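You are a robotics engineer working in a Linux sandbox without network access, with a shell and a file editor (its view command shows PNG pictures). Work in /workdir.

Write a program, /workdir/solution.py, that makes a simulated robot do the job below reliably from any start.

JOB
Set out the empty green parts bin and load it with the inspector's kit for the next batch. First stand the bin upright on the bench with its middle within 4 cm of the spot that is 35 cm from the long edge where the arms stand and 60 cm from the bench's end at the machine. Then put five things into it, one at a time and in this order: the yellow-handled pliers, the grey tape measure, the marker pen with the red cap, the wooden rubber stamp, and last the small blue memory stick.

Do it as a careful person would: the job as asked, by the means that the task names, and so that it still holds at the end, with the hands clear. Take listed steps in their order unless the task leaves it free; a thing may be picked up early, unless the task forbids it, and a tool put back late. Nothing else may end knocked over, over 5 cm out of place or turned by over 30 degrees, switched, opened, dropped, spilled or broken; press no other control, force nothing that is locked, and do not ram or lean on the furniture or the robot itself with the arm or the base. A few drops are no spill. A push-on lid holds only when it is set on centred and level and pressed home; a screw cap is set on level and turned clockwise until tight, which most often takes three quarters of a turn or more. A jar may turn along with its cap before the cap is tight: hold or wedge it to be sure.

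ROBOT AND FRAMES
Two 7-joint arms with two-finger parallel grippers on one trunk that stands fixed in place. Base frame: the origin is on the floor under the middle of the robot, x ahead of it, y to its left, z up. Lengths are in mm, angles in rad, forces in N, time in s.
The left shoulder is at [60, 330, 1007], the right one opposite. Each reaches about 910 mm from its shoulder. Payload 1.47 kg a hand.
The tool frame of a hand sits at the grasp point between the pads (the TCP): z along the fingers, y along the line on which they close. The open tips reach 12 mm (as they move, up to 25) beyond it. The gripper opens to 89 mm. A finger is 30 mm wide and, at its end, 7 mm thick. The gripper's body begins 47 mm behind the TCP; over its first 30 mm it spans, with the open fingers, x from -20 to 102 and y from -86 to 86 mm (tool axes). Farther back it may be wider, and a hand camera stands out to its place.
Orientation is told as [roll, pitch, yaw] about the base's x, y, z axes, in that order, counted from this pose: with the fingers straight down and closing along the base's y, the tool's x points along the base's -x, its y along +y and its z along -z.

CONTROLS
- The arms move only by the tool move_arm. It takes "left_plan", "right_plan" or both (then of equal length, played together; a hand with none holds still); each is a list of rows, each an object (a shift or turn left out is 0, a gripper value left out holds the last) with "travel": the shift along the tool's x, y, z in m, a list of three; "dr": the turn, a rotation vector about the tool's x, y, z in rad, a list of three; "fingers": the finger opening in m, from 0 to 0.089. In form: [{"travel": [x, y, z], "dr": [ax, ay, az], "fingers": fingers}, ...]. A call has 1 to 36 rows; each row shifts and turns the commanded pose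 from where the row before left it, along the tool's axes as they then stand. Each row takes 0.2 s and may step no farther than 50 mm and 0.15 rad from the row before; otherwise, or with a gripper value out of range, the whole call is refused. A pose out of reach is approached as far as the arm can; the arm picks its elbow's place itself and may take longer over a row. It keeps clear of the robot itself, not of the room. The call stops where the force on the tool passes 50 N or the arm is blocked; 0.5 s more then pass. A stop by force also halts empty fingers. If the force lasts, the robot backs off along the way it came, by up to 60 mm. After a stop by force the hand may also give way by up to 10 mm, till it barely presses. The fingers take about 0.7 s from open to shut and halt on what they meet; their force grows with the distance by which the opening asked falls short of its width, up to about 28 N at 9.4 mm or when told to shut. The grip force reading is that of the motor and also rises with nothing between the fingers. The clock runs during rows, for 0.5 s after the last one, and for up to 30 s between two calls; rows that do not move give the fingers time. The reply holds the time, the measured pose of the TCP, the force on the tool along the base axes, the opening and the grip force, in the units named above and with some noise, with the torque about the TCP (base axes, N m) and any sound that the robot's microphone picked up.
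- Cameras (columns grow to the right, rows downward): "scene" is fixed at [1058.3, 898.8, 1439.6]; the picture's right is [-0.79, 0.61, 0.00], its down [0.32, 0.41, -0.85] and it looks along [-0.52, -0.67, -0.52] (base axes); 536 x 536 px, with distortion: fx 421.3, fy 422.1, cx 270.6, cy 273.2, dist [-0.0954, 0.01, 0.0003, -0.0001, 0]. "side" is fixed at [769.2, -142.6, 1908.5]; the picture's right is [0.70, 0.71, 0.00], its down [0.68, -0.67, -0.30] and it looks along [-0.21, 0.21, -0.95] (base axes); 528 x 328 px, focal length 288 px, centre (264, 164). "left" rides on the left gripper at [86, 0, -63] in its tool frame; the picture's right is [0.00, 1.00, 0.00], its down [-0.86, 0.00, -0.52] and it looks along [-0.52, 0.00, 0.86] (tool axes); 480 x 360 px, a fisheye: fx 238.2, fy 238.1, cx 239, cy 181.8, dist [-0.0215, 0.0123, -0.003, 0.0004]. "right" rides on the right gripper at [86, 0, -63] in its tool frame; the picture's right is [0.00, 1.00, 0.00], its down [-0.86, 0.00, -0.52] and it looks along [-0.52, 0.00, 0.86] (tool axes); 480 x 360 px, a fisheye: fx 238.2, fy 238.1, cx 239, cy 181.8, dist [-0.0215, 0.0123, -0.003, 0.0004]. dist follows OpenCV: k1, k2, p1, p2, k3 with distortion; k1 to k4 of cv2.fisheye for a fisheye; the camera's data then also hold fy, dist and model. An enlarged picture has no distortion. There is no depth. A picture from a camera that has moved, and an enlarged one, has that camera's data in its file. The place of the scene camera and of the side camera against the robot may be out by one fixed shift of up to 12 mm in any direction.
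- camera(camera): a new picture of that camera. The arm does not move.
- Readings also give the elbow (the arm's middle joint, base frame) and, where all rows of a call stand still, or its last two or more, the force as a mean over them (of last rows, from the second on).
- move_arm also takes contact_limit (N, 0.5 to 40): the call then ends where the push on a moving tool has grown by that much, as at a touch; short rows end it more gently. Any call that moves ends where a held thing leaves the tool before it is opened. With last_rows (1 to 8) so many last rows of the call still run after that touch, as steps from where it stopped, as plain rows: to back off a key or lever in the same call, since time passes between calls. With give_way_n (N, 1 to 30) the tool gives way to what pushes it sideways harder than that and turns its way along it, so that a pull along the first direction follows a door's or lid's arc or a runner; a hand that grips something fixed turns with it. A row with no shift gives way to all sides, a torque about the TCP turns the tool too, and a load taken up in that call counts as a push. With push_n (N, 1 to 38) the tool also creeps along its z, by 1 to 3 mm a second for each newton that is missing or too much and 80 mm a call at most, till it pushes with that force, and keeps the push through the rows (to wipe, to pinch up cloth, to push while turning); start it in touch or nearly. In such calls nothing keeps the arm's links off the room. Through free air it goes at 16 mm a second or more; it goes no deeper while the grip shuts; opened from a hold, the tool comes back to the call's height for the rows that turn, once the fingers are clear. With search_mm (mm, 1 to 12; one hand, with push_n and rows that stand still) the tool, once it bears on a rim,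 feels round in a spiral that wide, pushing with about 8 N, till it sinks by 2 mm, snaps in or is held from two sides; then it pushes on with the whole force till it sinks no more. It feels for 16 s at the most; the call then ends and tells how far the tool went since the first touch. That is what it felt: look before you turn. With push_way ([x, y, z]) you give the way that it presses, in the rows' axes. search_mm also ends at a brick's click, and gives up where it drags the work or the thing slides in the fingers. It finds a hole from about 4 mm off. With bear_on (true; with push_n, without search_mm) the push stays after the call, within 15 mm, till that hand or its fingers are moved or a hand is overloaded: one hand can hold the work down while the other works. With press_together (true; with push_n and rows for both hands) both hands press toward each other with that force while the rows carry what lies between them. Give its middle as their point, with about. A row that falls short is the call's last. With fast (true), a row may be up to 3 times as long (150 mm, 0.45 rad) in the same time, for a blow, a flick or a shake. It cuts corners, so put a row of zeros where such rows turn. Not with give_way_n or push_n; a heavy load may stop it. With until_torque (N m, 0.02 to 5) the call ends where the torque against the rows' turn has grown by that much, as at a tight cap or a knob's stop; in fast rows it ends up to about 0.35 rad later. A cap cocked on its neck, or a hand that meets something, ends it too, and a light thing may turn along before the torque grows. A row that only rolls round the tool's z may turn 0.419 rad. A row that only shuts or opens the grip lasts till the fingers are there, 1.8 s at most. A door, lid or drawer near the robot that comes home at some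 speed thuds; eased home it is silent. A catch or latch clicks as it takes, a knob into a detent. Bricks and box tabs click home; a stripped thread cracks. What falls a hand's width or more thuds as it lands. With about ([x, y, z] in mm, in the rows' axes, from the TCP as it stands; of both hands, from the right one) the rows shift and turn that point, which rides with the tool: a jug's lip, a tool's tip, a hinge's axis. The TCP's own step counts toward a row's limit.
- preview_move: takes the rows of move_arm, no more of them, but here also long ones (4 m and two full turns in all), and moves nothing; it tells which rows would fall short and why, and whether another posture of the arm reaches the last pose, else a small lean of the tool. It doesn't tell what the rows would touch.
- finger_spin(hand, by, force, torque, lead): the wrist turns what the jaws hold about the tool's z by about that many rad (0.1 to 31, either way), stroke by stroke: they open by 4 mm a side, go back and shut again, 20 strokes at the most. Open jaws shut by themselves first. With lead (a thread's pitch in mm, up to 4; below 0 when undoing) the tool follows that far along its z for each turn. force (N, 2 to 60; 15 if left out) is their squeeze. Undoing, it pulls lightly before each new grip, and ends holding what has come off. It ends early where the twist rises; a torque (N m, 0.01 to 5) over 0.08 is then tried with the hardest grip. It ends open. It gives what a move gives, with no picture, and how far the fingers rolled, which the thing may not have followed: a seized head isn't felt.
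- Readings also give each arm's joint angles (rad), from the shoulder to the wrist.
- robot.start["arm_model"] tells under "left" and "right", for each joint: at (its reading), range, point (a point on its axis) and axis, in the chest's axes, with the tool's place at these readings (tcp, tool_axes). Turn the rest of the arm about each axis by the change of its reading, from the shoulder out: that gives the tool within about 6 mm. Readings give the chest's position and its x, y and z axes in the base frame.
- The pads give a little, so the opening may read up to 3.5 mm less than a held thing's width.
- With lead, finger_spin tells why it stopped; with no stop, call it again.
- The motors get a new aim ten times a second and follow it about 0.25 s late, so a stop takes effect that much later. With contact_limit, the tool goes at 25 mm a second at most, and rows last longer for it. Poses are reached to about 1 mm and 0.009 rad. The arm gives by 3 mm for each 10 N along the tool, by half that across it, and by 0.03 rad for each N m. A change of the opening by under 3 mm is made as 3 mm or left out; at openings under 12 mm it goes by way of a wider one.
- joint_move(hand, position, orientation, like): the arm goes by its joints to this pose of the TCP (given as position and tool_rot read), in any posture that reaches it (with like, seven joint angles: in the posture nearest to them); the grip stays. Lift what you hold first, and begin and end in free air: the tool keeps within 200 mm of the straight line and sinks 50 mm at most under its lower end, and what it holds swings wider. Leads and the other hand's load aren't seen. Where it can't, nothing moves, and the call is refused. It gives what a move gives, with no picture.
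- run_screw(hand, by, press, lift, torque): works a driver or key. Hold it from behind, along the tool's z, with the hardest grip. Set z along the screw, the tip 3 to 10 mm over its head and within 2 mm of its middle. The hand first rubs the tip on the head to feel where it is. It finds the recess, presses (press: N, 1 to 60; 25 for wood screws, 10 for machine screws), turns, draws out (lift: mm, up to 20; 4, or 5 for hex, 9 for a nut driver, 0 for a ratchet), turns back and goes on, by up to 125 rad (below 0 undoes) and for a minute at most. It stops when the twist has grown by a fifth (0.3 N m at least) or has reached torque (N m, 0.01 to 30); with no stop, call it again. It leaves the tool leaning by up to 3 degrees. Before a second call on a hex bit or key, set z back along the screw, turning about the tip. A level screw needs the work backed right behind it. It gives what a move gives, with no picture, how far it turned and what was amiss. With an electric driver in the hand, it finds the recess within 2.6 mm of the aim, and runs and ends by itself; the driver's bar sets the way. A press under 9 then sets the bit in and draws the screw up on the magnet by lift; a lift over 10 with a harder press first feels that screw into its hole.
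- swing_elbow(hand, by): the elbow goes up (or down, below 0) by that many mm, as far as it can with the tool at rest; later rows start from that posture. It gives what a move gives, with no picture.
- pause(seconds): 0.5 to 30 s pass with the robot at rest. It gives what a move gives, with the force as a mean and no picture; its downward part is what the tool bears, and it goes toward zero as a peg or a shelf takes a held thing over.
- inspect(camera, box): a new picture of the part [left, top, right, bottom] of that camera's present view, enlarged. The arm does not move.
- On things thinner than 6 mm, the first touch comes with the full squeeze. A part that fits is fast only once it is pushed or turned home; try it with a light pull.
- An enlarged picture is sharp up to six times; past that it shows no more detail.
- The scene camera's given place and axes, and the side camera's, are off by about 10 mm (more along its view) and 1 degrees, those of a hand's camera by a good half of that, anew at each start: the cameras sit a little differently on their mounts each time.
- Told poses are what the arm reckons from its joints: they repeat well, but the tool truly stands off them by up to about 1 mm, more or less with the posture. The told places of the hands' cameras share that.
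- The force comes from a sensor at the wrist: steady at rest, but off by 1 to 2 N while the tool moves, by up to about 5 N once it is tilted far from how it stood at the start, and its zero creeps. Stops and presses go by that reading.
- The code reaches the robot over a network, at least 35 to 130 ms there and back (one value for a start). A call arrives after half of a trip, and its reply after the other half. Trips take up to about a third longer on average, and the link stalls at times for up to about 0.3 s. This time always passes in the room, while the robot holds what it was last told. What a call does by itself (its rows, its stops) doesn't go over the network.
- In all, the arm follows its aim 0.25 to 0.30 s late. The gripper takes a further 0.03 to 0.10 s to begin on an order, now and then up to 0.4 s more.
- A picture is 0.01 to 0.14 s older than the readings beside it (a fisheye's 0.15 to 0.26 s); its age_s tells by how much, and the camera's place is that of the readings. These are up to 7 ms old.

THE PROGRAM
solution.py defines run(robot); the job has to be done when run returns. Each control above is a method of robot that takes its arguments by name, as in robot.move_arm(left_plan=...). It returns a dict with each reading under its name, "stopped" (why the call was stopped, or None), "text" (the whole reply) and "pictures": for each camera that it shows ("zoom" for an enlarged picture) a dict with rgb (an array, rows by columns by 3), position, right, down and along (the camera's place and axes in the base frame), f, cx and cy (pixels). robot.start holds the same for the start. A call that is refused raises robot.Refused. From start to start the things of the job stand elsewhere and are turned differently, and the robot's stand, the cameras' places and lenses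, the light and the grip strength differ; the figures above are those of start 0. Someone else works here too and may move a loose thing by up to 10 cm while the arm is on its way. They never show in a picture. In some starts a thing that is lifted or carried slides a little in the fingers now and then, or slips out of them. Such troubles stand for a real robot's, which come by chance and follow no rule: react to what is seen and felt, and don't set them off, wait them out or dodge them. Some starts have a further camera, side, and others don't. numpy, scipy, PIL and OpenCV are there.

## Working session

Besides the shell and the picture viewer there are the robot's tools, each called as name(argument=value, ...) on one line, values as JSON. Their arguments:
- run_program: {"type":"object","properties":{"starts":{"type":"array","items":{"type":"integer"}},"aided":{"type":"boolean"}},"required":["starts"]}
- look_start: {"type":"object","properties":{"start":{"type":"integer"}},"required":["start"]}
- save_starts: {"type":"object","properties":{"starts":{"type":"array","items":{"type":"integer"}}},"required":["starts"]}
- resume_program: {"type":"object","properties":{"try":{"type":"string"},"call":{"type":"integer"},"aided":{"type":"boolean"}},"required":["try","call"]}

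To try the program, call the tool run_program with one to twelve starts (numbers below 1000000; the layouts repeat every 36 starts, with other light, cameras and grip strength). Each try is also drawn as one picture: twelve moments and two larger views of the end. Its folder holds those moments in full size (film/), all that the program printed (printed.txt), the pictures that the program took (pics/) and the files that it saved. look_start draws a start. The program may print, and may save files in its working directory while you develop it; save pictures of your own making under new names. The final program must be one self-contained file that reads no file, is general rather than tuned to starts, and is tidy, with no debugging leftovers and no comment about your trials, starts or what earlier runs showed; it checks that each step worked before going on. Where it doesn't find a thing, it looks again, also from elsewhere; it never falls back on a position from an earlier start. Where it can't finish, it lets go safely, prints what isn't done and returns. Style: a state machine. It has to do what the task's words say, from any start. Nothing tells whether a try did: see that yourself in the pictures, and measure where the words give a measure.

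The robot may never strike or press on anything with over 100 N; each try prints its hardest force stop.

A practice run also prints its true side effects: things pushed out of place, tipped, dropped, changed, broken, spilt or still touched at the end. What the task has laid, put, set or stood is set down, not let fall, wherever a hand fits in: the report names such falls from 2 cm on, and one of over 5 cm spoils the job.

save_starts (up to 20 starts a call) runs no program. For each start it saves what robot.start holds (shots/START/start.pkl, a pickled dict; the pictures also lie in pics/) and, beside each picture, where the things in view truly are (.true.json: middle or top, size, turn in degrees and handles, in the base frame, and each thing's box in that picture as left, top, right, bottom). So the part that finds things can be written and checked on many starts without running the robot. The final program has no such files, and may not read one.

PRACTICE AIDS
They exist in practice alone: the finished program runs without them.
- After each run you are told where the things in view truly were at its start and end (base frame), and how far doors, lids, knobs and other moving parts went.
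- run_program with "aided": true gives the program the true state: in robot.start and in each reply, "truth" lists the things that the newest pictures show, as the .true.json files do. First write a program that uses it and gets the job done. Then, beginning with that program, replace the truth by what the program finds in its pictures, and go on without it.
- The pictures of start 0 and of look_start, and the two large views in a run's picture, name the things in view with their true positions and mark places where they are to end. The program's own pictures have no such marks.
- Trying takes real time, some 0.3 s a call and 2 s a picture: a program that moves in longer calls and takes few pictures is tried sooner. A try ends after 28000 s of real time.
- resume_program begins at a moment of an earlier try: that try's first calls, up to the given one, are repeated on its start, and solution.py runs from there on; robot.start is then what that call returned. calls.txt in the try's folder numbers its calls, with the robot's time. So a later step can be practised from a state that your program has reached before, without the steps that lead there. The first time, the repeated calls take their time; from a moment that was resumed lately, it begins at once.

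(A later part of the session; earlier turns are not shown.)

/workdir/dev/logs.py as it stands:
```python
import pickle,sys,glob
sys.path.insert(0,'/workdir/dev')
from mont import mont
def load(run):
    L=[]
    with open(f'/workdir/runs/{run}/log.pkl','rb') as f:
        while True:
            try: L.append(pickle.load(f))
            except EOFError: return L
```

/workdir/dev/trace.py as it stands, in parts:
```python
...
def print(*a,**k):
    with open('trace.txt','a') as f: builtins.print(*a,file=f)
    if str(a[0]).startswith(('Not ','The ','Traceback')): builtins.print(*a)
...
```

```bash
cd /workdir/runs; for f in */trace.txt; do grep -B6 -A0 "slipped" $f | grep -E "plan->APPROACH|stop |slipped|grasp->|SOUND" | cut -c1-190 | sed "s|^|$(dirname $f) |"; done | tail -120
```

```text
008_start21 The pliers slipped out of the fingers.
008_start25 The pliers slipped out of the fingers.
008_start25 The pliers slipped out of the fingers.
008_start25 The pliers slipped out of the fingers.
008_start25 The pliers slipped out of the fingers.
008_start3 The pliers slipped out of the fingers.
008_start3 The pliers slipped out of the fingers.
008_start3 The pliers slipped out of the fingers.
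008_start3 The pliers slipped out of the fingers.
008_start3 The pliers slipped out of the fingers.
008_start3 The pliers slipped out of the fingers.
008_start3 The pliers slipped out of the fingers.
008_start3 The pliers slipped out of the fingers.
008_start32 The pliers slipped out of the fingers.
008_start32 The pliers slipped out of the fingers.
008_start32 The pliers slipped out of the fingers.
011_start38 The parts bin slipped out of the fingers.
011_start57 The memory stick slipped out of the fingers.
011_start70 The tape measure slipped out of the fingers.
011_start70 The memory stick slipped out of the fingers.
013_start38 [241s #106] plan->APPROACH bin f0 left w3.0 final=True cost 4.4 from [789. 332. 782.] to [816.  36. 782.] cpu0
013_start38 [263s #118] grasp->CARRY width 3.2 off [0.2 0.3 0.2] cpu0
013_start38    stop left [802.7 -46.2 914.9] stopped in row 25 (left hand): the held thing left the tool; the commanded pose is now the [1.0, 2.6, -2.4]
013_start38 The parts bin slipped out of the fingers.
013_start44 [59s #31] plan->APPROACH bin f0 left w3.0 final=True cost 3.8 from [751. 264. 781.] to [817.  40. 781.] cpu0
013_start44 [113s #42] grasp->CARRY width 3.2 off [0.5 0.2 0.1] cpu0
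013_start44    stop left [799.  -14.2 928.3] stopped in row 23 (left hand): the held thing left the tool; the commanded pose is now the [-0.2, 0.2, 0.8]
013_start44 The parts bin slipped out of the fingers.
014_start72 [254s #121] plan->APPROACH measure f0 right w32 final=True cost 0.8 from [ 634. -157.  752.] to [759. -55. 756.] cpu0
014_start72 [271s #131] grasp->CARRY width 32.0 off [0.7 0.9 0.7] cpu0
014_start72    stop right [ 660.3 -142.8  900.3] stopped in row 8 (right hand): the held thing left the tool; the commanded pose is now the [-0.4, -0.1, -0.3]
014_start72 The tape measure slipped out of the fingers.
014_start72 [372s #184] plan->APPROACH stamp f0 right w32 final=True cost 0.5 from [559.  63. 758.] to [744.  -8. 761.] cpu0
014_start72 [388s #194] grasp->CARRY width 31.2 off [-0.1  0.3  0.2] cpu0
014_start72    stop right [697.1  13.5 971.8] stopped in row 20 (right hand): the held thing left the tool; the commanded pose is now th [-0.5, -0.7, -0.3]
014_start72 The rubber stamp slipped out of the fingers.
014_start72 [404s #201] plan->APPROACH stamp f0 right w32 final=True cost 0.6 from [640. -31. 758.] to [744.  -8. 761.] cpu0
014_start72 [420s #211] grasp->CARRY width 31.2 off [0.1 0.  0.2] cpu0
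014_start72    stop right [659.  -23.5 970.2] stopped in row 8 (right hand): the held thing left the tool; the commanded pose is now the [-0.5, -0.3, 0.0]
014_start72 The rubber stamp slipped out of the fingers.
014_start72 [528s #266] plan->APPROACH stick f0 right w18 final=True cost 2.8 from [ 736. -195.  723.] to [815.   1. 762.] cpu0
014_start72 [546s #277] grasp->CARRY width 18.0 off [-0.1 -0.2  2.4] cpu0
014_start72    stop right [ 759.3 -152.2  918.3] stopped in row 7 (right hand): the held thing left the tool; the commanded pose is now the [-0.4, -0.2, 0.0]
014_start72 The memory stick slipped out of the fingers.
014_start74 [171s #77] plan->APPROACH bin f0 left w3.0 final=True cost 4.1 from [788. 333. 781.] to [815.  36. 781.] cpu0
014_start74 [191s #88] grasp->CARRY width 3.2 off [0.3 0.7 0.3] cpu0
014_start74    stop left [803.4 -47.1 877.5] stopped in row 24 (left hand): the held thing left the tool; the commanded pose is now the [-0.1, -0.4, 0.1]
014_start74 The parts bin slipped out of the fingers.
014_start74 [483s #248] plan->APPROACH pen f0 right w17 final=True cost 1.8 from [ 681. -244.  727.] to [829.  56. 745.] cpu0
014_start74 [498s #258] grasp->CARRY width 16.8 off [ 0.3 -0.5  1.6] cpu0
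014_start74    stop right [ 702.2 -173.3  810.8] stopped in row 6 (right hand): the held thing left the tool; the commanded pose is now the [-0.2, 0.2, 0.5]
014_start74 The marker pen slipped out of the fingers.
014_start76 [119s #50] plan->APPROACH pliers f0 right w50 final=True cost 2.8 from [ 557. -156.  728.] to [848. -46. 744.] cpu0
014_start76 [137s #60] grasp->CARRY width 49.9 off [ 0.3  0.4 -0.3] cpu0
014_start76    stop right [ 717.1 -102.6  926.7] stopped in row 14 (right hand): the held thing left the tool; the commanded pose is now th [-0.1, 1.1, 1.2]
014_start76 The pliers slipped out of the fingers.
014_start76 [152s #68] plan->APPROACH bin f0 left w3.0 final=False cost 47.3 from [831. -54. 783.] to [751. 110. 783.] cpu2
014_start76 [177s #80] grasp->CARRY width 3.2 off [ 0.  -0.6 -0.7] cpu0
014_start76    stop left [789.6 147.8 876.6] stopped in row 10 (left hand): the held thing left the tool; the commanded pose is now the [-0.7, 0.7, 0.4]
014_start76 The parts bin slipped out of the fingers.
015_start100 [328s #164] plan->APPROACH measure f0 right w32 final=True cost 1.0 from [ 825. -201.  752.] to [764. -13. 756.] cpu0
015_start100 [344s #174] grasp->CARRY width 32.0 off [ 0.  -0.7  1.7] cpu0
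015_start100    stop right [ 802.3 -127.6  902.2] stopped in row 7 (right hand): the held thing left the tool; the commanded pose is now the [-1.0, -0.4, -1.1]
015_start100 The tape measure slipped out of the fingers.
015_start91 [166s #72] plan->APPROACH pliers f0 left w50 final=True cost 3.0 from [585. -45. 731.] to [880.  58. 748.] cpu0
015_start91 [184s #83] grasp->CARRY width 49.6 off [-0.8  0.  -0.7] cpu0
015_start91    stop left [668.2 -33.  853.2] stopped in row 7 (left hand): the held thing left the tool; the commanded pose is now the  [0.0, -0.8, 0.3]
015_start91 The pliers slipped out of the fingers.
016_start100 [54s #29] plan->APPROACH stick f0 right w18 final=False cost 2.5 from [ 756. -111.  723.] to [ 694. -142.  723.] cpu2
016_start100 [102s #39] grasp->CARRY width 18.0 off [ 0.  -0.6  2.2] cpu0
016_start100    stop right [ 746.7 -112.7  845.1] stopped in row 4 (right hand): the held thing left the tool; the commanded pose is now the [0.3, -0.3, -0.7]
016_start100 The memory stick slipped out of the fingers.
016_start100 [114s #46] plan->APPROACH stick f0 right w18 final=False cost 2.5 from [ 755. -112.  723.] to [ 695. -146.  723.] cpu2
016_start100 [131s #56] grasp->CARRY width 18.0 off [0.  0.4 1.2] cpu0
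016_start100    stop right [ 724.7 -128.4  776.6] stopped in row 8 (right hand): the held thing left the tool; the commanded pose is now the [0.3, 0.4, 0.0]
016_start100 The memory stick slipped out of the fingers.
016_start100 [259s #129] plan->APPROACH pliers f0 left w50 final=False cost 3.4 from [607.  83. 726.] to [584.  13. 726.] cpu2
016_start100 [277s #139] grasp->CARRY width 52.5 off [ 0.1 -1.1  1.5] cpu0
016_start100    stop left [594.1  79.5 767.9] stopped in row 3 (left hand): the held thing left the tool; the commanded pose is now the  [-0.1, -0.2, 0.0]
016_start100 The pliers slipped out of the fingers.
016_start100 [329s #166] plan->APPROACH pliers f0 right w50 final=True cost 2.9 from [588.  15. 726.] to [835.  46. 743.] cpu0
016_start100 [353s #178] grasp->CARRY width 50.0 off [0.7 0.1 1.3] cpu0
016_start100    stop right [607.7  18.9 849.7] stopped in row 5 (right hand): the held thing left the tool; the commanded pose is now the [-0.1, -0.3, -0.5]
016_start100 The pliers slipped out of the fingers.
016_start110 [54s #30] plan->APPROACH pliers f0 left w50 final=False cost 3.2 from [653.  44. 728.] to [593.  25. 728.] cpu3
016_start110 [111s #42] grasp->CARRY width 53.0 off [-0.1 -0.6 -1.2] cpu0
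016_start110    stop left [627.8  33.3 777.8] stopped in row 11 (left hand): the held thing left the tool; the commanded pose is now the [-0.3, -0.1, -0.5]
016_start110 The pliers slipped out of the fingers.
016_start110 [382s #187] plan->APPROACH pen f0 right w17 final=True cost 2.5 from [ 647. -301.  730.] to [826.  62. 747.] cpu0
016_start110 [398s #197] grasp->CARRY width 16.7 off [-0.3  0.6 -1.1] cpu0
016_start110    stop right [ 716.5 -171.   806.8] stopped in row 7 (right hand): the held thing left the tool; the commanded pose is now the [-0.4, -0.1, 0.0]
016_start110 The marker pen slipped out of the fingers.
016_start112 [214s #103] plan->APPROACH pen f0 right w17 final=True cost 2.0 from [ 654. -376.  729.] to [851. -36. 747.] cpu0
016_start112 [232s #114] grasp->CARRY width 16.6 off [ 0.2 -0.2 -0.6] cpu0
016_start112    stop right [ 629.7 -389.7  770.9] stopped in row 3 (right hand): the held thing left the tool; the commanded pose is now the [-0.4, -0.5, 0.3]
016_start112 The marker pen slipped out of the fingers.
016_start112 [331s #169] plan->APPROACH stick f0 right w18 final=True cost 4.9 from [ 697. -217.  725.] to [830. -42. 757.] cpu0
016_start112 [348s #180] grasp->CARRY width 17.9 off [ 0.1 -0.4 -1.5] cpu0
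016_start112    stop right [ 700.4 -213.4  921.7] stopped in row 7 (right hand): the held thing left the tool; the commanded pose is now the [-0.5, -1.0, 0.1]
016_start112 The memory stick slipped out of the fingers.
016_start113 [54s #29] plan->APPROACH bin f0 left w3.0 final=True cost 0.6 from [750. 234. 784.] to [831. -51. 784.] cpu1
016_start113 [107s #40] grasp->CARRY width 3.2 off [0.  0.2 0.2] cpu0
016_start113    stop left [781.1 210.6 875.1] stopped in row 5 (left hand): the held thing left the tool; the commanded pose is now the  [0.1, -0.1, -0.5]
016_start113 The parts bin slipped out of the fingers.
016_start113 [253s #117] plan->APPROACH pen f0 right w17 final=True cost 1.9 from [ 596. -295.  730.] to [846. -37. 751.] cpu0
016_start113 [270s #127] grasp->CARRY width 16.8 off [-0.3  0.  -1.4] cpu0
016_start113    stop right [ 568.5 -299.5  770.9] stopped in row 3 (right hand): the held thing left the tool; the commanded pose is now the [-0.2, 0.0, 0.5]
016_start113 The marker pen slipped out of the fingers.
016_start115 [130s #53] plan->APPROACH pliers f0 right w50 final=True cost 2.8 from [ 571. -127.  728.] to [832.  -1. 744.] cpu0
016_start115 [156s #64] grasp->CARRY width 49.6 off [ 1.2 -0.3 -0.9] cpu0
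016_start115    stop right [633.8 -97.2 854.8] stopped in row 8 (right hand): the held thing left the tool; the commanded pose is now the [0.1, -0.2, 0.0]
016_start115 The pliers slipped out of the fingers.
016_start72 [295s #138] plan->APPROACH pen f0 right w17 final=True cost 1.8 from [ 642. -344.  729.] to [829.  10. 748.] cpu0
016_start72 [315s #148] grasp->CARRY width 16.8 off [ 0.1 -0.2 -0.3] cpu0
016_start72    stop right [ 712.5 -224.4  822.3] stopped in row 8 (right hand): the held thing left the tool; the commanded pose is now the [-0.4, -0.2, -0.4]
016_start72 The marker pen slipped out of the fingers.
017_start100 [404s #30] plan->APPROACH measure f1 right w70 final=False cost 2.4 from [ 855. -113.  736.] to [590. -74. 736.] cpu3
017_start100 [452s #41] grasp->CARRY width 72.0 off [ 0.7 -0.4  0.5] cpu0
017_start100    stop right [ 842.1 -117.2  882.6] stopped in row 4 (right hand): the held thing left the tool; the commanded pose is now the [-0.3, -0.1, -0.2]
017_start100 The tape measure slipped out of the fingers.
```

```bash
cd /workdir/runs; sed -n 195,235p 018_start203/calls.txt | tr '\n' ';'; ls 018_start203/pics | grep png | tr '\n' ' '; cat 018_start203/printed.txt
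```

```text
195 387.7 s pause;196 387.8 s camera;197 394.4 s move_arm;198 397.0 s move_arm;199 397.8 s move_arm;200 398.8 s move_arm;201 403.4 s move_arm;202 405.7 s move_arm;203 406.9 s move_arm;204 408.0 s pause;205 408.2 s camera;206 411.9 s move_arm;207 412.7 s move_arm;208 413.8 s pause;209 413.8 s camera;210 415.3 s move_arm;211 416.1 s move_arm;212 420.3 s move_arm;213 422.1 s move_arm;214 422.9 s move_arm;215 424.6 s move_arm;216 425.9 s move_arm;217 430.3 s move_arm;218 435.1 s move_arm;219 437.7 s move_arm;220 439.1 s move_arm;221 440.2 s pause;222 440.3 s camera;223 443.4 s move_arm;224 444.2 s move_arm;225 445.2 s pause;226 445.3 s camera;227 446.7 s move_arm;228 447.5 s move_arm;229 451.7 s move_arm;230 454.4 s move_arm;231 455.3 s move_arm;232 456.5 s move_arm;233 457.7 s move_arm;234 461.9 s move_arm;235 462.8 s move_arm;000_left.png 000_right.png 000_scene.png 000_side.png 007_left.png 012_left.png 016_left.png 021_left.png 027_right.png 031_right.png 036_right.png 040_right.png 045_right.png 066_right.png 072_left.png 094_left.png 101_right.png 124_right.png 128_right.png 143_right.png 147_right.png 160_right.png 170_right.png 174_right.png 188_right.png 193_right.png 204_right.png 214_right.png 218_right.png 230_right.png 240_right.png 244_right.png 258_right.png 263_right.png 274_right.png 284_right.png 289_right.png The pliers slipped out of the fingers.
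The tape measure slipped out of the fingers.
The rubber stamp slipped out of the fingers.
The bin stands on its spot, with the kit in it.
```

```bash
cd /workdir/dev; cat simplan.py; cat e8.py; cd ../runs; for f in 01[3-6]*/trace.txt; do awk -v d=$(dirname $f) '/plan->APPROACH|divert->/{t=$4" "$8} /let go at/{gsub(/[][]/," "); print t, $6, d}' $f; done | sort -k1,1 -k2,2 -k3,3n | awk '{k=$1" "$2; a[k]=a[k]" "$3} END{for(k in a) print k":"a[k]}' | sort
```

```text
exec(open('/workdir/dev/vload.py').read())
def desc(c):
    if c is None: return 'NONE'
    return f"{c.thing.name.split()[-1][:4]}{'>' if c.final else '~'}{c.side[0]}{c.grip.width:.0f}c{c.cost:.0f}"+('' if c.final else f"@{c.end[0,3]:.0f},{c.end[1,3]:.0f}"+('L' if c.end_form is not FORMS[c.thing.name][0] else ''))
def settle(c):
    m=FORMS[c.thing.name][0] if c.thing.form.ajar else c.end_form; low=place(c.end,m.points)[:,2].min()
    return Thing(m,m.resting(*c.end[:2,3],Thing(m,c.end).yaw,low))
def placed(w): return w.things[BIN].matches(w.bin_target(),10,.15)
def sim(w,tag):
    t0=time.time(); out=[f'{tag} {w.loader[0]}']; n=Counter()
    while True:
        und=[BIN]*(not placed(w))+[k for k in KIT if not w.in_bin(k)]
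        if not und: break
        k=und[0]; n[k]+=1
        if n[k]>10: out.append('LOOP'); break
        c=choose_carry(w,k); out.append(desc(c))
        if c is None: out.append('('+k+')'); break
        w.update(settle(c))
    print(*out,f'{time.time()-t0:.0f}s',flush=True)
if __name__=='__main__':
  for n in map(int,sys.argv[1:]): sim(truth_world(n),n)
__name__='x'; exec(open('/workdir/dev/simplan.py').read())
exec(sys.argv[2])
def filled_world(n,upto):
    w=truth_world(n)
    for k in [BIN]+list(KIT[:upto]):
        for _ in range(6):
            if (placed(w) if k==BIN else w.in_bin(k)): break
            w.update(settle(choose_carry(w,k)))
    return w
def drop_in(w,k,rng):
    b=w.things[BIN]
    while True:
        f=FORMS[k][rng.integers(len(FORMS[k])) if k!=PLIERS else 0]; p=b.centre+b.pose[:3,:3]@(rng.uniform(-100,60),rng.uniform(-65,65),0)
        th=Thing(f,f.resting(*p[:2],rng.uniform(0,7),w.bench.support(k,p,[b])))
        if (np.abs(place(np.linalg.inv(b.pose),th.points)[:,:2])<BIN_FOOT-BIN_WALL).all() and Obstacles([q for o in w.loaded if o in STANDING for q in w.things[o].parts]+[np.array([[0,0,0.],[1,1,0],[0,1,0]])]).clearance(th.points)>0: return th
for i in map(int,sys.argv[1].split()):
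    k=KIT[i]; rng=np.random.default_rng(i); w0=filled_world(5,i); res=Counter(); t0=time.time()
    for j in range(40):
        w=replace(w0,things=dict(w0.things)); th=drop_in(w,k,rng); w.update(th)
        p=Planner(w,k,SP); cs=[p.in_place(s,replace(g,gap=min(g.gap,GAP)),b) for s,g,b in p.choices(th.form)]; c=min(cs,key=lambda c:c.cost)
        res[(FORMS[k].index(th.form),f'{c.side[0]}{c.grip.width}' if c.cost<BARRED else 'no')]+=1
    print(k,sorted(res.items()),f'{time.time()-t0:.0f}s',flush=True)
bin final=False: -0.5 -0.5 -0.3 -0.1 0.3 0.7 0.8 0.8 0.8 1.1 1.3 20.7
bin final=True: -1.2 -0.8 -0.5 -0.3 -0.2 -0. 0.1 0.1 0.2 0.2 0.2 0.3 0.3 0.3 0.4 0.5 0.5 0.5 0.7 0.7 0.7 0.9 0.9 0.9 1. 1.2 1.3 1.4 1.6 1.9 3.1 3.9 5. 10.7 19.7 23.3
measure final=False: -1.1 -0.4 -0.4 -0.1 -0.1 0.1 0.3 0.4 0.5 0.5 0.6 1.2 1.3 1.3 1.8 2.6 4.9
measure final=True: -0.4 0.1 0.2 0.4 0.6 0.8 0.8 0.9 0.9 1. 1. 1. 1. 1.2 1.2 1.2 1.2 1.3 1.3 1.3 1.5 1.5 1.5 2. 3.9 5.8 6.9 8.2 18.4 18.5 22.5
pen final=False: -2.5
pen final=True: -3. -2. -0.9 -0.8 -0.6 0.1 0.6 0.6 0.7 0.8 0.8 0.8 1. 1.2 1.3 1.3 1.5 2. 2. 2.1 2.3 2.4 2.5 2.6 2.6 2.7 2.8 3.3 3.5 3.8 4.6
pliers final=False: -1.1 -0.7 0.4 0.5 0.7 0.9 1. 1.2 1.6 2.2 2.5 2.5 3.1
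pliers final=True: -4.2 -3. -2.9 -2.8 -2.7 -2.3 -2.2 -2.1 -2.1 -1.9 -1.9 -1.8 -1.7 -1.6 -1.4 -1.3 -1.3 -1. -1. -0.8 -0.6 -0.4 -0.4 -0.2 -0.1 0.3 0.3 0.5 0.7 0.8 0.8 0.9
stamp final=False: -0.7 0.
stamp final=True: 0.3 0.5 0.8 0.9 0.9 0.9 0.9 1. 1. 1. 1. 1.1 1.2 1.3 1.3 1.3 1.3 1.4 1.4 1.5 1.5 1.5 1.5 1.6 1.6 2. 2.2 2.5 2.8 3. 4.7
stick final=False: -2.2 -0.8 -0.7 -0.5 -0.4 -0.3 -0.2 -0.1 -0. 0.6 1.1 1.3 1.3 1.5 2.
stick final=True: -10.4 -9.1 -5. -4.7 -4.1 -3.9 -3.6 -2.9 -2.4 -1.9 -1.9 -1.6 -1.6 -1.4 -1.2 -1.1 -1. -0.9 -0.7 -0.7 -0.6 -0.4 -0.2 -0.1 -0.1 0.1 0.6 1.8 2.5
```

```bash
cd /workdir; cp solution.py /tmp/sol_018.py; cat > solution.py <<'E'
def run(robot):
    print(robot.start["text"])
    for i in range(4):
        r=robot.camera(camera="scene")
        print([(t["name"],t["centre"],t.get("tilt")) for t in r["truth"] if "stamp" in t["name"] or "bin" in t["name"]])
    r=robot.camera(camera="right")
E
```

```text
(no output)
```

resume_program(try="018_start200", call=204, aided=true)

```text
start 200: the program ran to its end; ended at 409 s after 5 calls; force stops 0; side effects: stamp on the floor; picture: runs/019_start200/film.png
truly, at the start (base frame, mm): parts bin middle [774.0, 263.0, 782.0], turned 79.0 degrees; robot bench top [1000.0, 135.0, 720.0], turned -180.0 degrees; pliers middle [562.0, -58.0, 728.0], turned -144.0 degrees; tape measure middle [829.0, -276.0, 753.0], turned 107.0 degrees; marker pen middle [643.0, -308.0, 729.0], turned -24.0 degrees; rubber stamp middle [574.0, 92.0, 759.0], turned 44.0 degrees; memory stick middle [719.0, -136.0, 724.0], turned -97.0 degrees
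truly, at the end (base frame, mm): parts bin middle [817.0, 40.0, 782.0], turned -70.0 degrees; robot bench top [1000.0, 135.0, 720.0], turned -180.0 degrees; pliers middle [835.0, 62.0, 732.0], turned 167.0 degrees; tape measure middle [764.0, -9.0, 757.0], turned 158.0 degrees; marker pen middle [834.0, 58.0, 748.0], turned 55.0 degrees; rubber stamp middle [173.0, 45.0, 83.0], turned -94.0 degrees; memory stick middle [716.0, -140.0, 724.0], turned 180.0 degrees
clock: 408.7
left_position: [588.3, 382.5, 1149.8]
left_tool_rot: [-0.002, -0.003, -3.042]
left_ft_force: [-0.6, -0.5, -0.2]
left_torque: [0.08, -0.08, -0.01]
left_gripper_width: 88.8
left_grip_force: 0.1
left_joint angles: [-0.251, 0.262, 0.197, 1.187, -0.052, 1.702, 0.031]
left_elbow: [184.2, 351.1, 1277.0]
right_position: [700.3, 56.7, 973.2]
right_tool_rot: [-0.051, 0.306, -2.328]
right_ft_force: [-0.1, 0.1, -0.4]
right_torque: [0.04, -0.02, 0.0]
right_gripper_width: 0.0
right_grip_force: 22.9
right_joint angles: [0.496, 0.871, 0.014, 0.831, 0.141, 1.168, -0.354]
right_elbow: [285.9, -206.9, 1155.9]
right joints allow a turn about the tool's z of: [3.491, -2.793]
chest position: [0.1, -0.0, 1006.9]
chest axes: [[1.0, 0.0, 0.0], [0.0, 1.0, 0.0], [0.0, 0.0, 1.0]]
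heard: thud
stopped in row 20 (right hand): the held thing left the tool; the commanded pose is now the measured one
[('parts bin', [817.0, 40.0, 782.0], 0), ('rubber stamp', [292.0, 98.0, 48.0], 44)]
[('parts bin', [817.0, 40.0, 782.0], 0), ('rubber stamp', [238.0, 80.0, 73.0], 112)]
[('parts bin', [817.0, 40.0, 782.0], 0), ('rubber stamp', [190.0, 65.0, 81.0], 153)]
[('parts bin', [817.0, 40.0, 782.0], 0), ('rubber stamp', [179.0, 57.0, 84.0], 166)]
```

resume_program(try="018_start203", call=217, aided=true)

```text
start 203: the program ran to its end; ended at 431 s after 5 calls; force stops 0; side effects: stamp was dropped, not set down; rubber stamp was let fall 13 cm into its place; picture: runs/020_start203/film.png
truly, at the start (base frame, mm): parts bin middle [842.0, 102.0, 782.0], turned 11.0 degrees; robot bench top [1000.0, 35.0, 720.0], turned 180.0 degrees; pliers middle [613.0, -163.0, 728.0], turned -97.0 degrees; tape measure middle [805.0, -225.0, 753.0], turned -8.0 degrees; marker pen middle [660.0, -385.0, 729.0], turned -89.0 degrees; rubber stamp middle [545.0, -84.0, 759.0], turned 86.0 degrees; memory stick middle [700.0, -200.0, 724.0], turned 180.0 degrees
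truly, at the end (base frame, mm): parts bin middle [832.0, -50.0, 782.0], turned -76.0 degrees; robot bench top [1000.0, 35.0, 720.0], turned 180.0 degrees; pliers middle [853.0, -30.0, 732.0], turned 158.0 degrees; tape measure middle [775.0, -92.0, 757.0], turned -27.0 degrees; marker pen middle [847.0, -30.0, 748.0], turned -129.0 degrees; rubber stamp middle [728.0, -39.0, 790.0], turned 100.0 degrees; memory stick middle [700.0, -200.0, 724.0], turned 180.0 degrees; six millimetre hex key middle [1130.0, -100.0, 723.0], turned 180.0 degrees
clock: 430.3
left_position: [587.0, 383.0, 1149.7]
left_tool_rot: [0.002, 0.004, -3.042]
left_ft_force: [0.5, 0.0, 0.2]
left_torque: [0.01, 0.06, 0.01]
left_gripper_width: 88.3
left_grip_force: 0.1
left_joint angles: [-0.347, 0.257, 0.316, 1.204, -0.079, 1.691, 0.049]
left_elbow: [180.9, 356.1, 1278.0]
right_position: [759.9, -44.5, 974.3]
right_tool_rot: [0.011, 0.447, -1.897]
right_ft_force: [0.4, 0.5, -0.3]
right_torque: [-0.04, 0.03, 0.02]
right_gripper_width: 0.0
right_grip_force: 21.1
right_joint angles: [0.127, 0.953, 0.396, 0.763, 0.028, 1.178, -0.932]
right_elbow: [321.9, -276.0, 1137.0]
right joints allow a turn about the tool's z of: [4.189, -2.269]
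chest position: [0.0, -0.0, 1007.0]
chest axes: [[1.0, 0.0, 0.0], [0.0, 1.0, 0.0], [0.0, 0.0, 1.0]]
heard: thud
stopped in row 17 (right hand): the held thing left the tool; the commanded pose is now the measured one
[('parts bin', [832.0, -50.0, 782.0], 0), ('rubber stamp', [728.0, -39.0, 790.0], 52)]
[('parts bin', [832.0, -50.0, 782.0], 0), ('rubber stamp', [728.0, -39.0, 790.0], 52)]
[('parts bin', [832.0, -50.0, 782.0], 0), ('rubber stamp', [728.0, -39.0, 790.0], 52)]
[('parts bin', [832.0, -50.0, 782.0], 0), ('rubber stamp', [728.0, -39.0, 790.0], 52)]
```

```bash
cd /workdir/runs; cp /tmp/sol_018.py ../solution.py; grep -c fallen 014_start74/solution.py 013_start38/solution.py 015_start100/solution.py; grep -A8 "bin slipped" 014_start74/trace.txt 013_start38/trace.txt | cut -c1-200; grep -h "finish" 014_*/trace.txt; sed -n '/#184/,/#260/p' 014_start72/trace.txt | cut -c1-170
```

```text
014_start74/solution.py:0
013_start38/solution.py:0
015_start100/solution.py:0
014_start74/trace.txt:The parts bin slipped out of the fingers.
014_start74/trace.txt-[202s #91] transport->CHECK width 0.0 off [ -4.2   2.5 139.7] cpu0
014_start74/trace.txt-   see13 bin f0 0.91 (rival 0.74) [809.  53. 781.] moved 19.6 0.08  err(-1.9,-0.3,0) tilt0
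014_start74/trace.txt-[208s #96] plan->APPROACH bin f0 left w3.0 final=True cost 0.2 from [809.  53. 781.] to [815.  36. 781.] cpu0
014_start74/trace.txt-   see14 bin f0 0.91 (rival 0.62) [810.  55. 781.] moved 2.3 0.00  err(-0.5,1.6,-0) tilt0
014_start74/trace.txt-[222s #106] grasp->CARRY width 3.2 off [ 0.4 -0.1  0.4] cpu0
014_start74/trace.txt-   let go at [ 0.9 -0.2  1.4] w 2.8
014_start74/trace.txt-   see15 bin f0 0.96 (rival 0.74) [814.  34. 781.] moved 1.8 0.00  err(-1.1,0.5,0) tilt0
014_start74/trace.txt-[239s #117] plan->APPROACH pliers f0 right w50 final=True cost 2.8 from [595.  24. 726.] to [830.  45. 742.] cpu0
--
013_start38/trace.txt:The parts bin slipped out of the fingers.
013_start38/trace.txt-[276s #121] transport->CHECK width 0.0 off [ -8.9   4.8 175.3] cpu0
013_start38/trace.txt-   see17 bin f0 0.95 (rival 0.74) [797.  70. 782.] moved 39.9 0.06  err(-1.0,-2.7,-0) tilt0
013_start38/trace.txt-[282s #125] plan->APPROACH bin f0 left w3.0 final=True cost 0.2 from [797.  70. 782.] to [816.  36. 782.] cpu0
013_start38/trace.txt-   see18 bin f0 0.95 (rival 0.52) [798.  72. 782.] moved 1.8 0.00  err(0.0,-1.3,0) tilt0
013_start38/trace.txt-[298s #135] grasp->CARRY width 3.2 off [-0.   0.1  0.5] cpu0
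013_start38/trace.txt-   let go at [ 0.6 -0.5 23.3] w 2.7
013_start38/trace.txt-   see19 bin f0 1.00 (rival 0.75) [814.  31. 782.] moved 4.5 0.00  err(-1.1,-1.6,0) tilt0
013_start38/trace.txt-[315s #146] plan->APPROACH pliers f0 right w50 final=True cost 2.8 from [577.  20. 727.] to [830.  42. 743.] cpu0
[464s #235] finish->DONE bin [811.3  36.5 781.8] spot [841.5  49.9 719.3] loaded 5 cpu0
Not finished, since the memory stick can't be found. Not done: loading the memory stick.
[678s #364] finish->DONE bin [814.4 -12.4 781.2] spot [841.3   1.5 718.7] loaded 4 cpu0
[471s #244] finish->DONE bin [864.8 -62.  782. ] spot [891.2 -50.7 719.5] loaded 5 cpu0
[712s #380] finish->DONE bin [813.2  33.1 780.6] spot [840.2  47.8 718.1] loaded 5 cpu0
[403s #198] finish->DONE bin [863.9 -56.1 781.4] spot [891.8 -43.9 718.9] loaded 5 cpu0
[541s #280] finish->DONE bin [831.4 -51.6 783. ] spot [842.  -47.  720.5] loaded 5 cpu0
[372s #184] plan->APPROACH stamp f0 right w32 final=True cost 0.5 from [559.  63. 758.] to [744.  -8. 761.] cpu0
   see25 stamp f0 0.92 (rival 0.35) [557.  63. 758.] moved 2.5 0.09  err(-2.1,0.9,-0) tilt0
[388s #194] grasp->CARRY width 31.2 off [-0.1  0.3  0.2] cpu0
   stop right [697.1  13.5 971.8] stopped in row 20 (right hand): the held thing left the tool; the commanded pose is now th [-0.5, -0.7, -0.3]
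   NOT ARRIVED [743. -11. 970.] [697.  14. 972.] [0.248, 0.716, 0.337, 1.145, -0.098, 1.007, -0.279]
The rubber stamp slipped out of the fingers.
[399s #197] transport->CHECK width 0.0 off [-45.9  24.4 268.8] cpu0
   see26 stamp f0 0.92 (rival 0.33) [640. -31. 758.] moved 72.8 1.80  err(0.2,-0.0,-1) tilt0
[404s #201] plan->APPROACH stamp f0 right w32 final=True cost 0.6 from [640. -31. 758.] to [744.  -8. 761.] cpu0
   see27 stamp f0 0.94 (rival 0.37) [639. -30. 758.] moved 1.9 0.01  err(-1.4,0.9,-1) tilt0
[420s #211] grasp->CARRY width 31.2 off [0.1 0.  0.2] cpu0
   stop right [659.  -23.5 970.2] stopped in row 8 (right hand): the held thing left the tool; the commanded pose is now the [-0.5, -0.3, 0.0]
   NOT ARRIVED [743. -11. 970.] [659. -24. 970.] [0.572, 0.511, -0.037, 1.431, -0.286, 0.96, 0.787]
The rubber stamp slipped out of the fingers.
[428s #214] transport->CHECK width 0.0 off [-83.5 -12.6 267.7] cpu0
   see28 stamp f1 0.66 (rival 0.27) [578.  74. 735.] moved 133.9 1.87  err(-0.8,0.6,-2) tilt89
[433s #218] plan->APPROACH stamp f1 left w32 final=False cost 1.5 from [578.  74. 735.] to [578.  73. 758.] cpu2
   see29 stamp f1 0.80 (rival 0.47) [579.  71. 735.] moved 3.0 0.03  err(0.5,-2.1,0) tilt89
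[456s #230] grasp->CARRY width 30.4 off [ 0.2 -0.5  1. ] cpu0
   let go at [ 0.3  0.  -0.7] w 30.4
   see30 stamp f0 0.94 (rival 0.34) [579.  74. 758.] moved 1.3 0.03  err(0.3,1.1,-1) tilt0
[480s #242] plan->APPROACH stamp f0 right w32 final=True cost 0.5 from [579.  74. 758.] to [744.  -8. 761.] cpu0
   see31 stamp f0 0.95 (rival 0.35) [579.  73. 758.] moved 1.6 0.02  err(-0.1,-0.5,0) tilt0
[502s #253] grasp->CARRY width 31.2 off [-0.   0.2  0.5] cpu0
   let go at [ 0.  -0.8  2.8] w 30.8
   see33 stamp f0 0.83 (rival 0.44) [745.  -9. 758.] moved 5.9 0.07 in err(-0.1,-0.4,-3) tilt0
   see33 bin f0 0.97 (rival 0.00) [814. -12. 781.] moved 0.3 0.00  err(-2.6,-1.4,-0) tilt0
[528s #266] plan->APPROACH stick f0 right w18 final=True cost 2.8 from [ 736. -195.  723.] to [815.   1. 762.] cpu0
   see34 stick f0 0.97 (rival 0.00) [ 735. -196.  723.] moved 2.3 0.02  err(-1.5,-1.1,0) tilt0
[546s #277] grasp->CARRY width 18.0 off [-0.1 -0.2  2.4] cpu0
   stop right [ 759.3 -152.2  918.3] stopped in row 7 (right hand): the held thing left the tool; the commanded pose is now the [-0.4, -0.2, 0.0]
   NOT ARRIVED [810.   0. 875.] [ 759. -152.  918.] [0.241, 0.726, -0.033, 1.234, 0.176, 0.906, -0.518]
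The memory stick slipped out of the fingers.
[554s #280] transport->CHECK width 0.0 off [ -51.3 -152.1  230.7] cpu0
   see35 stick NOT SEEN [(np.float64(0.5), 0, array([ 761., -196.,  723.])), (np.float64(0.5), 0, array([ 761., -196.,  723.]))] [762.0, -187.0, 729.0]
   see36 stick NOT SEEN [(np.float64(0.51), 0, array([ 762., -194.,  723.])), (np.float64(0.51), 0, array([ 762., -194.,  723.]))] [762.0, -187.0, 729.0]
   see38 stick NOT SEEN [(np.float64(0.5), 0, array([ 761., -193.,  723.])), (np.float64(0.5), 0, array([ 761., -193.,  723.]))] [762.0, -187.0, 729.0]
   see40 stick NOT SEEN [(np.float64(0.49), 0, array([ 761., -193.,  723.])), (np.float64(0.49), 0, array([ 761., -193.,  723.]))] [762.0, -187.0, 729.0]
   see42 stick NOT SEEN [(np.float64(0.49), 0, array([ 761., -193.,  723.])), (np.float64(0.49), 0, array([ 761., -194.,  723.]))] [762.0, -187.0, 729.0]
   see44 stick NOT SEEN [(np.float64(0.49), 0, array([ 761., -193.,  723.])), (np.float64(0.49), 0, array([ 761., -193.,  723.]))] [762.0, -187.0, 729.0]
   see46 stick NOT SEEN [(np.float64(0.5), 0, array([ 761., -193.,  723.])), (np.float64(0.5), 0, array([ 761., -194.,  723.]))] [762.0, -187.0, 729.0]
   see50 stick NOT SEEN [(np.float64(0.5), 0, array([ 761., -193.,  723.])), (np.float64(0.5), 0, array([ 761., -193.,  723.]))] [762.0, -187.0, 729.0]
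   see52 stick NOT SEEN [(np.float64(0.51), 0, array([ 762., -193.,  723.])), (np.float64(0.51), 0, array([ 762., -193.,  723.]))] [762.0, -187.0, 729.0]
[674s #363] check->GIVE_UP  cpu3
[674s #363] give_up->FINISH  cpu0
Not finished, since the memory stick can't be found. Not done: loading the memory stick.
[678s #364] finish->DONE bin [814.4 -12.4 781.2] spot [841.3   1.5 718.7] loaded 4 cpu0
```

```bash
cd /workdir/dev; export OMP_NUM_THREADS=1; cat vload.py | head -30; (timeout 500 python e8.py '0 1 2' 'SP=-8;GAP=10' &  timeout 500 python e8.py '3 4' 'SP=-8;GAP=10'; wait)
```

```text
import sys,glob,os,time,pickle
for f in('src/10_geometry','src/20_vision','src/25_world','src/22_survey','src/30_planner','src/40_arms','src/50_eyes','truth'): exec(compile(open(f'/workdir/dev/{f}.py').read(),f,'exec'))
from logs import load,mont
np.set_printoptions(suppress=True,linewidth=170,precision=2)
def runs_of(*pre): return [os.path.basename(os.path.dirname(p)) for p in sorted(glob.glob('/workdir/runs/0*/log.pkl')) if os.path.basename(os.path.dirname(p))[:3] in pre]
def casts(L): return {s:colour_cast([l['pic'] for l in L if l['tag']=='survey' and l['side']==s]) for s in SHOULDER}
def view_of(l,C): return View(l['side'],l['pic'],l['tool'],l['width'],C[l['side']])
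def replay(l):
    "world and view as the program had them"
    w=World(Bench(*l['bench']),{k:Thing(FORMS[k][f],p) for k,(f,p) in l['believed'].items()},loaded=set(l['loaded']))
    v=view_of(l,l['casts']); v.bound_by(w.bench); return w,v.remounted(l['mounts'])
PAL={'red':(255,0,0),'wood':(255,140,0),'yellow':(255,255,0),'green':(0,200,0),'blue':(0,80,255),'dark':(255,0,255)}
def paint(v,rgb):
    im=(rgb*.6).astype(np.uint8)
    for c,k in PAL.items(): im[v.mask(c)]=k
    cs,_=cv2.findContours(v.blind.astype(np.uint8),cv2.RETR_LIST,cv2.CHAIN_APPROX_NONE); cv2.drawContours(im,cs,-1,(0,255,255),1)
    return im
def overlay(v,rgb,th,others,size=200,pad=.7):
    s=Sighting(th,v,v.hiding(th,others)); px=v.pixels(th.points); c=(px.min(0)+px.max(0))/2; h=np.ptp(px,axis=0).max()*pad; k=size/2/h
    M=np.array([[k,0,size/2-c[0]*k],[0,k,size/2-c[1]*k]]); im=cv2.warpAffine(rgb,M,(size,size),flags=cv2.INTER_CUBIC)
    im=(255*(im/255.)**.7).astype(np.uint8)
    m=cv2.warpAffine(v.mask(COLOUR[th.name]).astype(np.uint8)*255,M,(size,size))>127
    cv2.drawContours(im,cv2.findContours(m.astype(np.uint8),cv2.RETR_LIST,cv2.CHAIN_APPROX_NONE)[0],-1,(0,255,255),1)
    for p in (v.pixels(place(th.pose,s.edge_points()))-c)*k+size/2: cv2.circle(im,tuple(int(round(x)) for x in p),1,(255,0,255),-1)
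    return im
pliers [((0, 'no'), 40)] 6s
rubber stamp [((0, 'no'), 12), ((0, 'r32'), 3), ((1, 'no'), 19), ((2, 'no'), 6)] 11s
tape measure [((0, 'l32'), 1), ((0, 'no'), 21), ((0, 'r32'), 2), ((1, 'no'), 16)] 13s
memory stick [((0, 'no'), 19), ((1, 'no'), 21)] 11s
marker pen [((0, 'no'), 34), ((0, 'r17'), 6)] 5s
```

```bash
cd /workdir/runs; grep -E "DOUBT|moved ([2-9][0-9]|[0-9]{3})\.|NOT SEEN" 01[3-6]*/trace.txt | grep -v " in " | grep -v "014_start72\|015_start100" | cut -c1-150 | head -70; grep -c "divert" 01[3-6]*/trace.txt | grep -v ":0"
```

```text
013_start38/trace.txt:   see9 pliers f3 0.86 (rival 0.44) [733.  43. 727.] moved 80.1 0.40  err(-9.1,-3.7,-12) tilt1 BAD
013_start38/trace.txt:   see17 bin f0 0.95 (rival 0.74) [797.  70. 782.] moved 39.9 0.06  err(-1.0,-2.7,-0) tilt0
013_start44/trace.txt:   see9 bin f0 0.94 (rival 0.45) [776. 141. 781.] moved 83.9 0.03  err(-0.6,-1.5,0) tilt0
014_start44/trace.txt:   see20 DOUBT stick 0.24 [-1. -4.  0.] 0.39 err(1.4,-0.3,1) tilt0
014_start44/trace.txt:   see22 DOUBT stick 0.25 [ 1. -5.  0.] 0.45 err(0.8,-0.4,0) tilt0
014_start73/trace.txt:   see30 DOUBT pen 0.81 [ 30. -21.   0.] 0.22 err(-30.0,19.0,-13) tilt117 BAD
014_start74/trace.txt:   see17 pliers f0 0.89 (rival 0.64) [651.  30. 726.] moved 56.8 0.12  err(0.6,0.5,0) tilt1
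014_start74/trace.txt:   see31 pen f0 0.87 (rival 0.69) [ 706. -205.  727.] moved 37.1 0.19  err(1.2,0.1,-0) tilt0
014_start74/trace.txt:   see40 stick NOT SEEN [(np.float64(0.08), 0, array([821.,  48., 741.])), (np.float64(0.05), 0, array([809.,  52., 723.]))] [80
014_start74/trace.txt:   see41 stick NOT SEEN [(np.float64(0.08), 0, array([816.,  42., 741.])), (np.float64(0.06), 0, array([810.,  52., 723.]))] [80
014_start75/trace.txt:   see26 DOUBT pen 0.83 [ 23. -14.   0.] 0.24 err(-22.9,12.8,-13) tilt132 BAD
014_start76/trace.txt:   see11 pliers f0 0.81 (rival 0.65) [ 675. -117.  728.] moved 49.3 0.44  err(1.1,-0.3,-1) tilt1
014_start76/trace.txt:   see13 bin f0 0.95 (rival 0.30) [792.  47. 783.] moved 40.9 0.24  err(-1.8,-0.2,-0) tilt0
014_start76/trace.txt:   see24 pen f0 0.84 (rival 0.73) [ 654. -377.  729.] moved 86.9 3.10  err(0.2,-1.3,-0) tilt0
015_start106/trace.txt:   see26 DOUBT measure 0.58 [14. 25.  0.] -0.13 err(1.1,-0.5,1) tilt1
015_start106/trace.txt:   see28 DOUBT measure 0.61 [15. 23.  0.] -0.03 err(1.6,0.2,2) tilt1
015_start79/trace.txt:   see11 pliers f3 0.77 (rival 0.28) [ 566. -173.  727.] moved 47.5 0.32  err(5.8,7.0,-12) tilt1 BAD
015_start90/trace.txt:   see11 bin f0 0.80 (rival 0.50) [736. 294. 782.] moved 72.3 0.01  err(1.4,17.1,0) tilt0 BAD
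015_start90/trace.txt:   see29 DOUBT bin 0.21 [9. 4. 0.] 0.01 err(-3.7,-1.8,-1) tilt0
015_start91/trace.txt:   see13 pliers f0 0.84 (rival 0.61) [650. -31. 731.] moved 20.4 0.04  err(-0.1,-0.9,-0) tilt1
015_start91/trace.txt:   see34 DOUBT pen 0.82 [ 11. -42.   0.] 0.01 err(-11.4,42.0,-0) tilt75 BAD
015_start94/trace.txt:   see11 pliers f3 0.81 (rival 0.37) [541.  -8. 728.] moved 35.8 0.39  err(-6.3,-8.6,-13) tilt1 BAD
015_start94/trace.txt:   see24 DOUBT measure 0.74 [13. -7.  0.] 0.09 err(-0.7,-1.6,-0) tilt1
015_start94/trace.txt:   see26 DOUBT measure 0.79 [16. -8.  0.] 0.04 err(-1.9,-1.9,1) tilt1
015_start95/trace.txt:   see14 DOUBT bin 0.83 [-27.  50.   0.] -0.01 err(28.8,-53.5,-1) tilt0 BAD
015_start95/trace.txt:   see15 bin f0 0.94 (rival 0.80) [798.  -3. 784.] moved 59.7 0.02  err(-2.7,-2.8,-0) tilt0
015_start95/trace.txt:   see32 DOUBT pen 0.83 [ 12. -10.   0.] 0.01 err(-12.3,9.2,-1) tilt93 BAD
016_start100/trace.txt:   see25 pliers f3 0.76 (rival 0.39) [544.  -7. 726.] moved 64.4 0.29  err(10.7,4.5,-13) tilt1 BAD
016_start109/trace.txt:   see26 DOUBT measure 0.66 [6. 7. 0.] -0.42 err(-1.9,-0.5,2) tilt1
016_start109/trace.txt:   see29 stick f0 0.91 (rival 0.00) [ 712. -137.  725.] moved 86.9 3.04  err(-1.5,0.3,0) tilt0
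016_start109/trace.txt:   see29 DOUBT measure 0.70 [ 8. 14.  0.] -0.10 err(-1.5,1.2,1) tilt1
016_start110/trace.txt:   see23 pen f0 0.88 (rival 0.70) [ 647. -301.  730.] moved 66.2 0.09  err(0.2,-0.2,-1) tilt108
016_start110/trace.txt:   see25 pen f0 0.87 (rival 0.70) [ 714. -203.  730.] moved 44.3 0.19  err(-0.1,1.6,-1) tilt0
016_start112/trace.txt:   see26 DOUBT measure 0.62 [ 9. 13.  0.] 0.28 err(-0.6,-1.1,-0) tilt1
016_start112/trace.txt:   see28 DOUBT measure 0.62 [10. 16.  0.] -0.14 err(1.4,-0.1,1) tilt1
016_start113/trace.txt:   see9 bin f0 0.91 (rival 0.45) [751. 226. 784.] moved 96.6 0.07  err(0.2,-2.8,-0) tilt0
016_start72/trace.txt:   see9 bin f0 0.89 (rival 0.80) [739. 278. 783.] moved 61.1 0.03  err(1.7,-0.3,0) tilt0
016_start72/trace.txt:   see21 pen f0 0.86 (rival 0.68) [ 703. -270.  729.] moved 42.2 0.24  err(0.7,0.6,-1) tilt0
```

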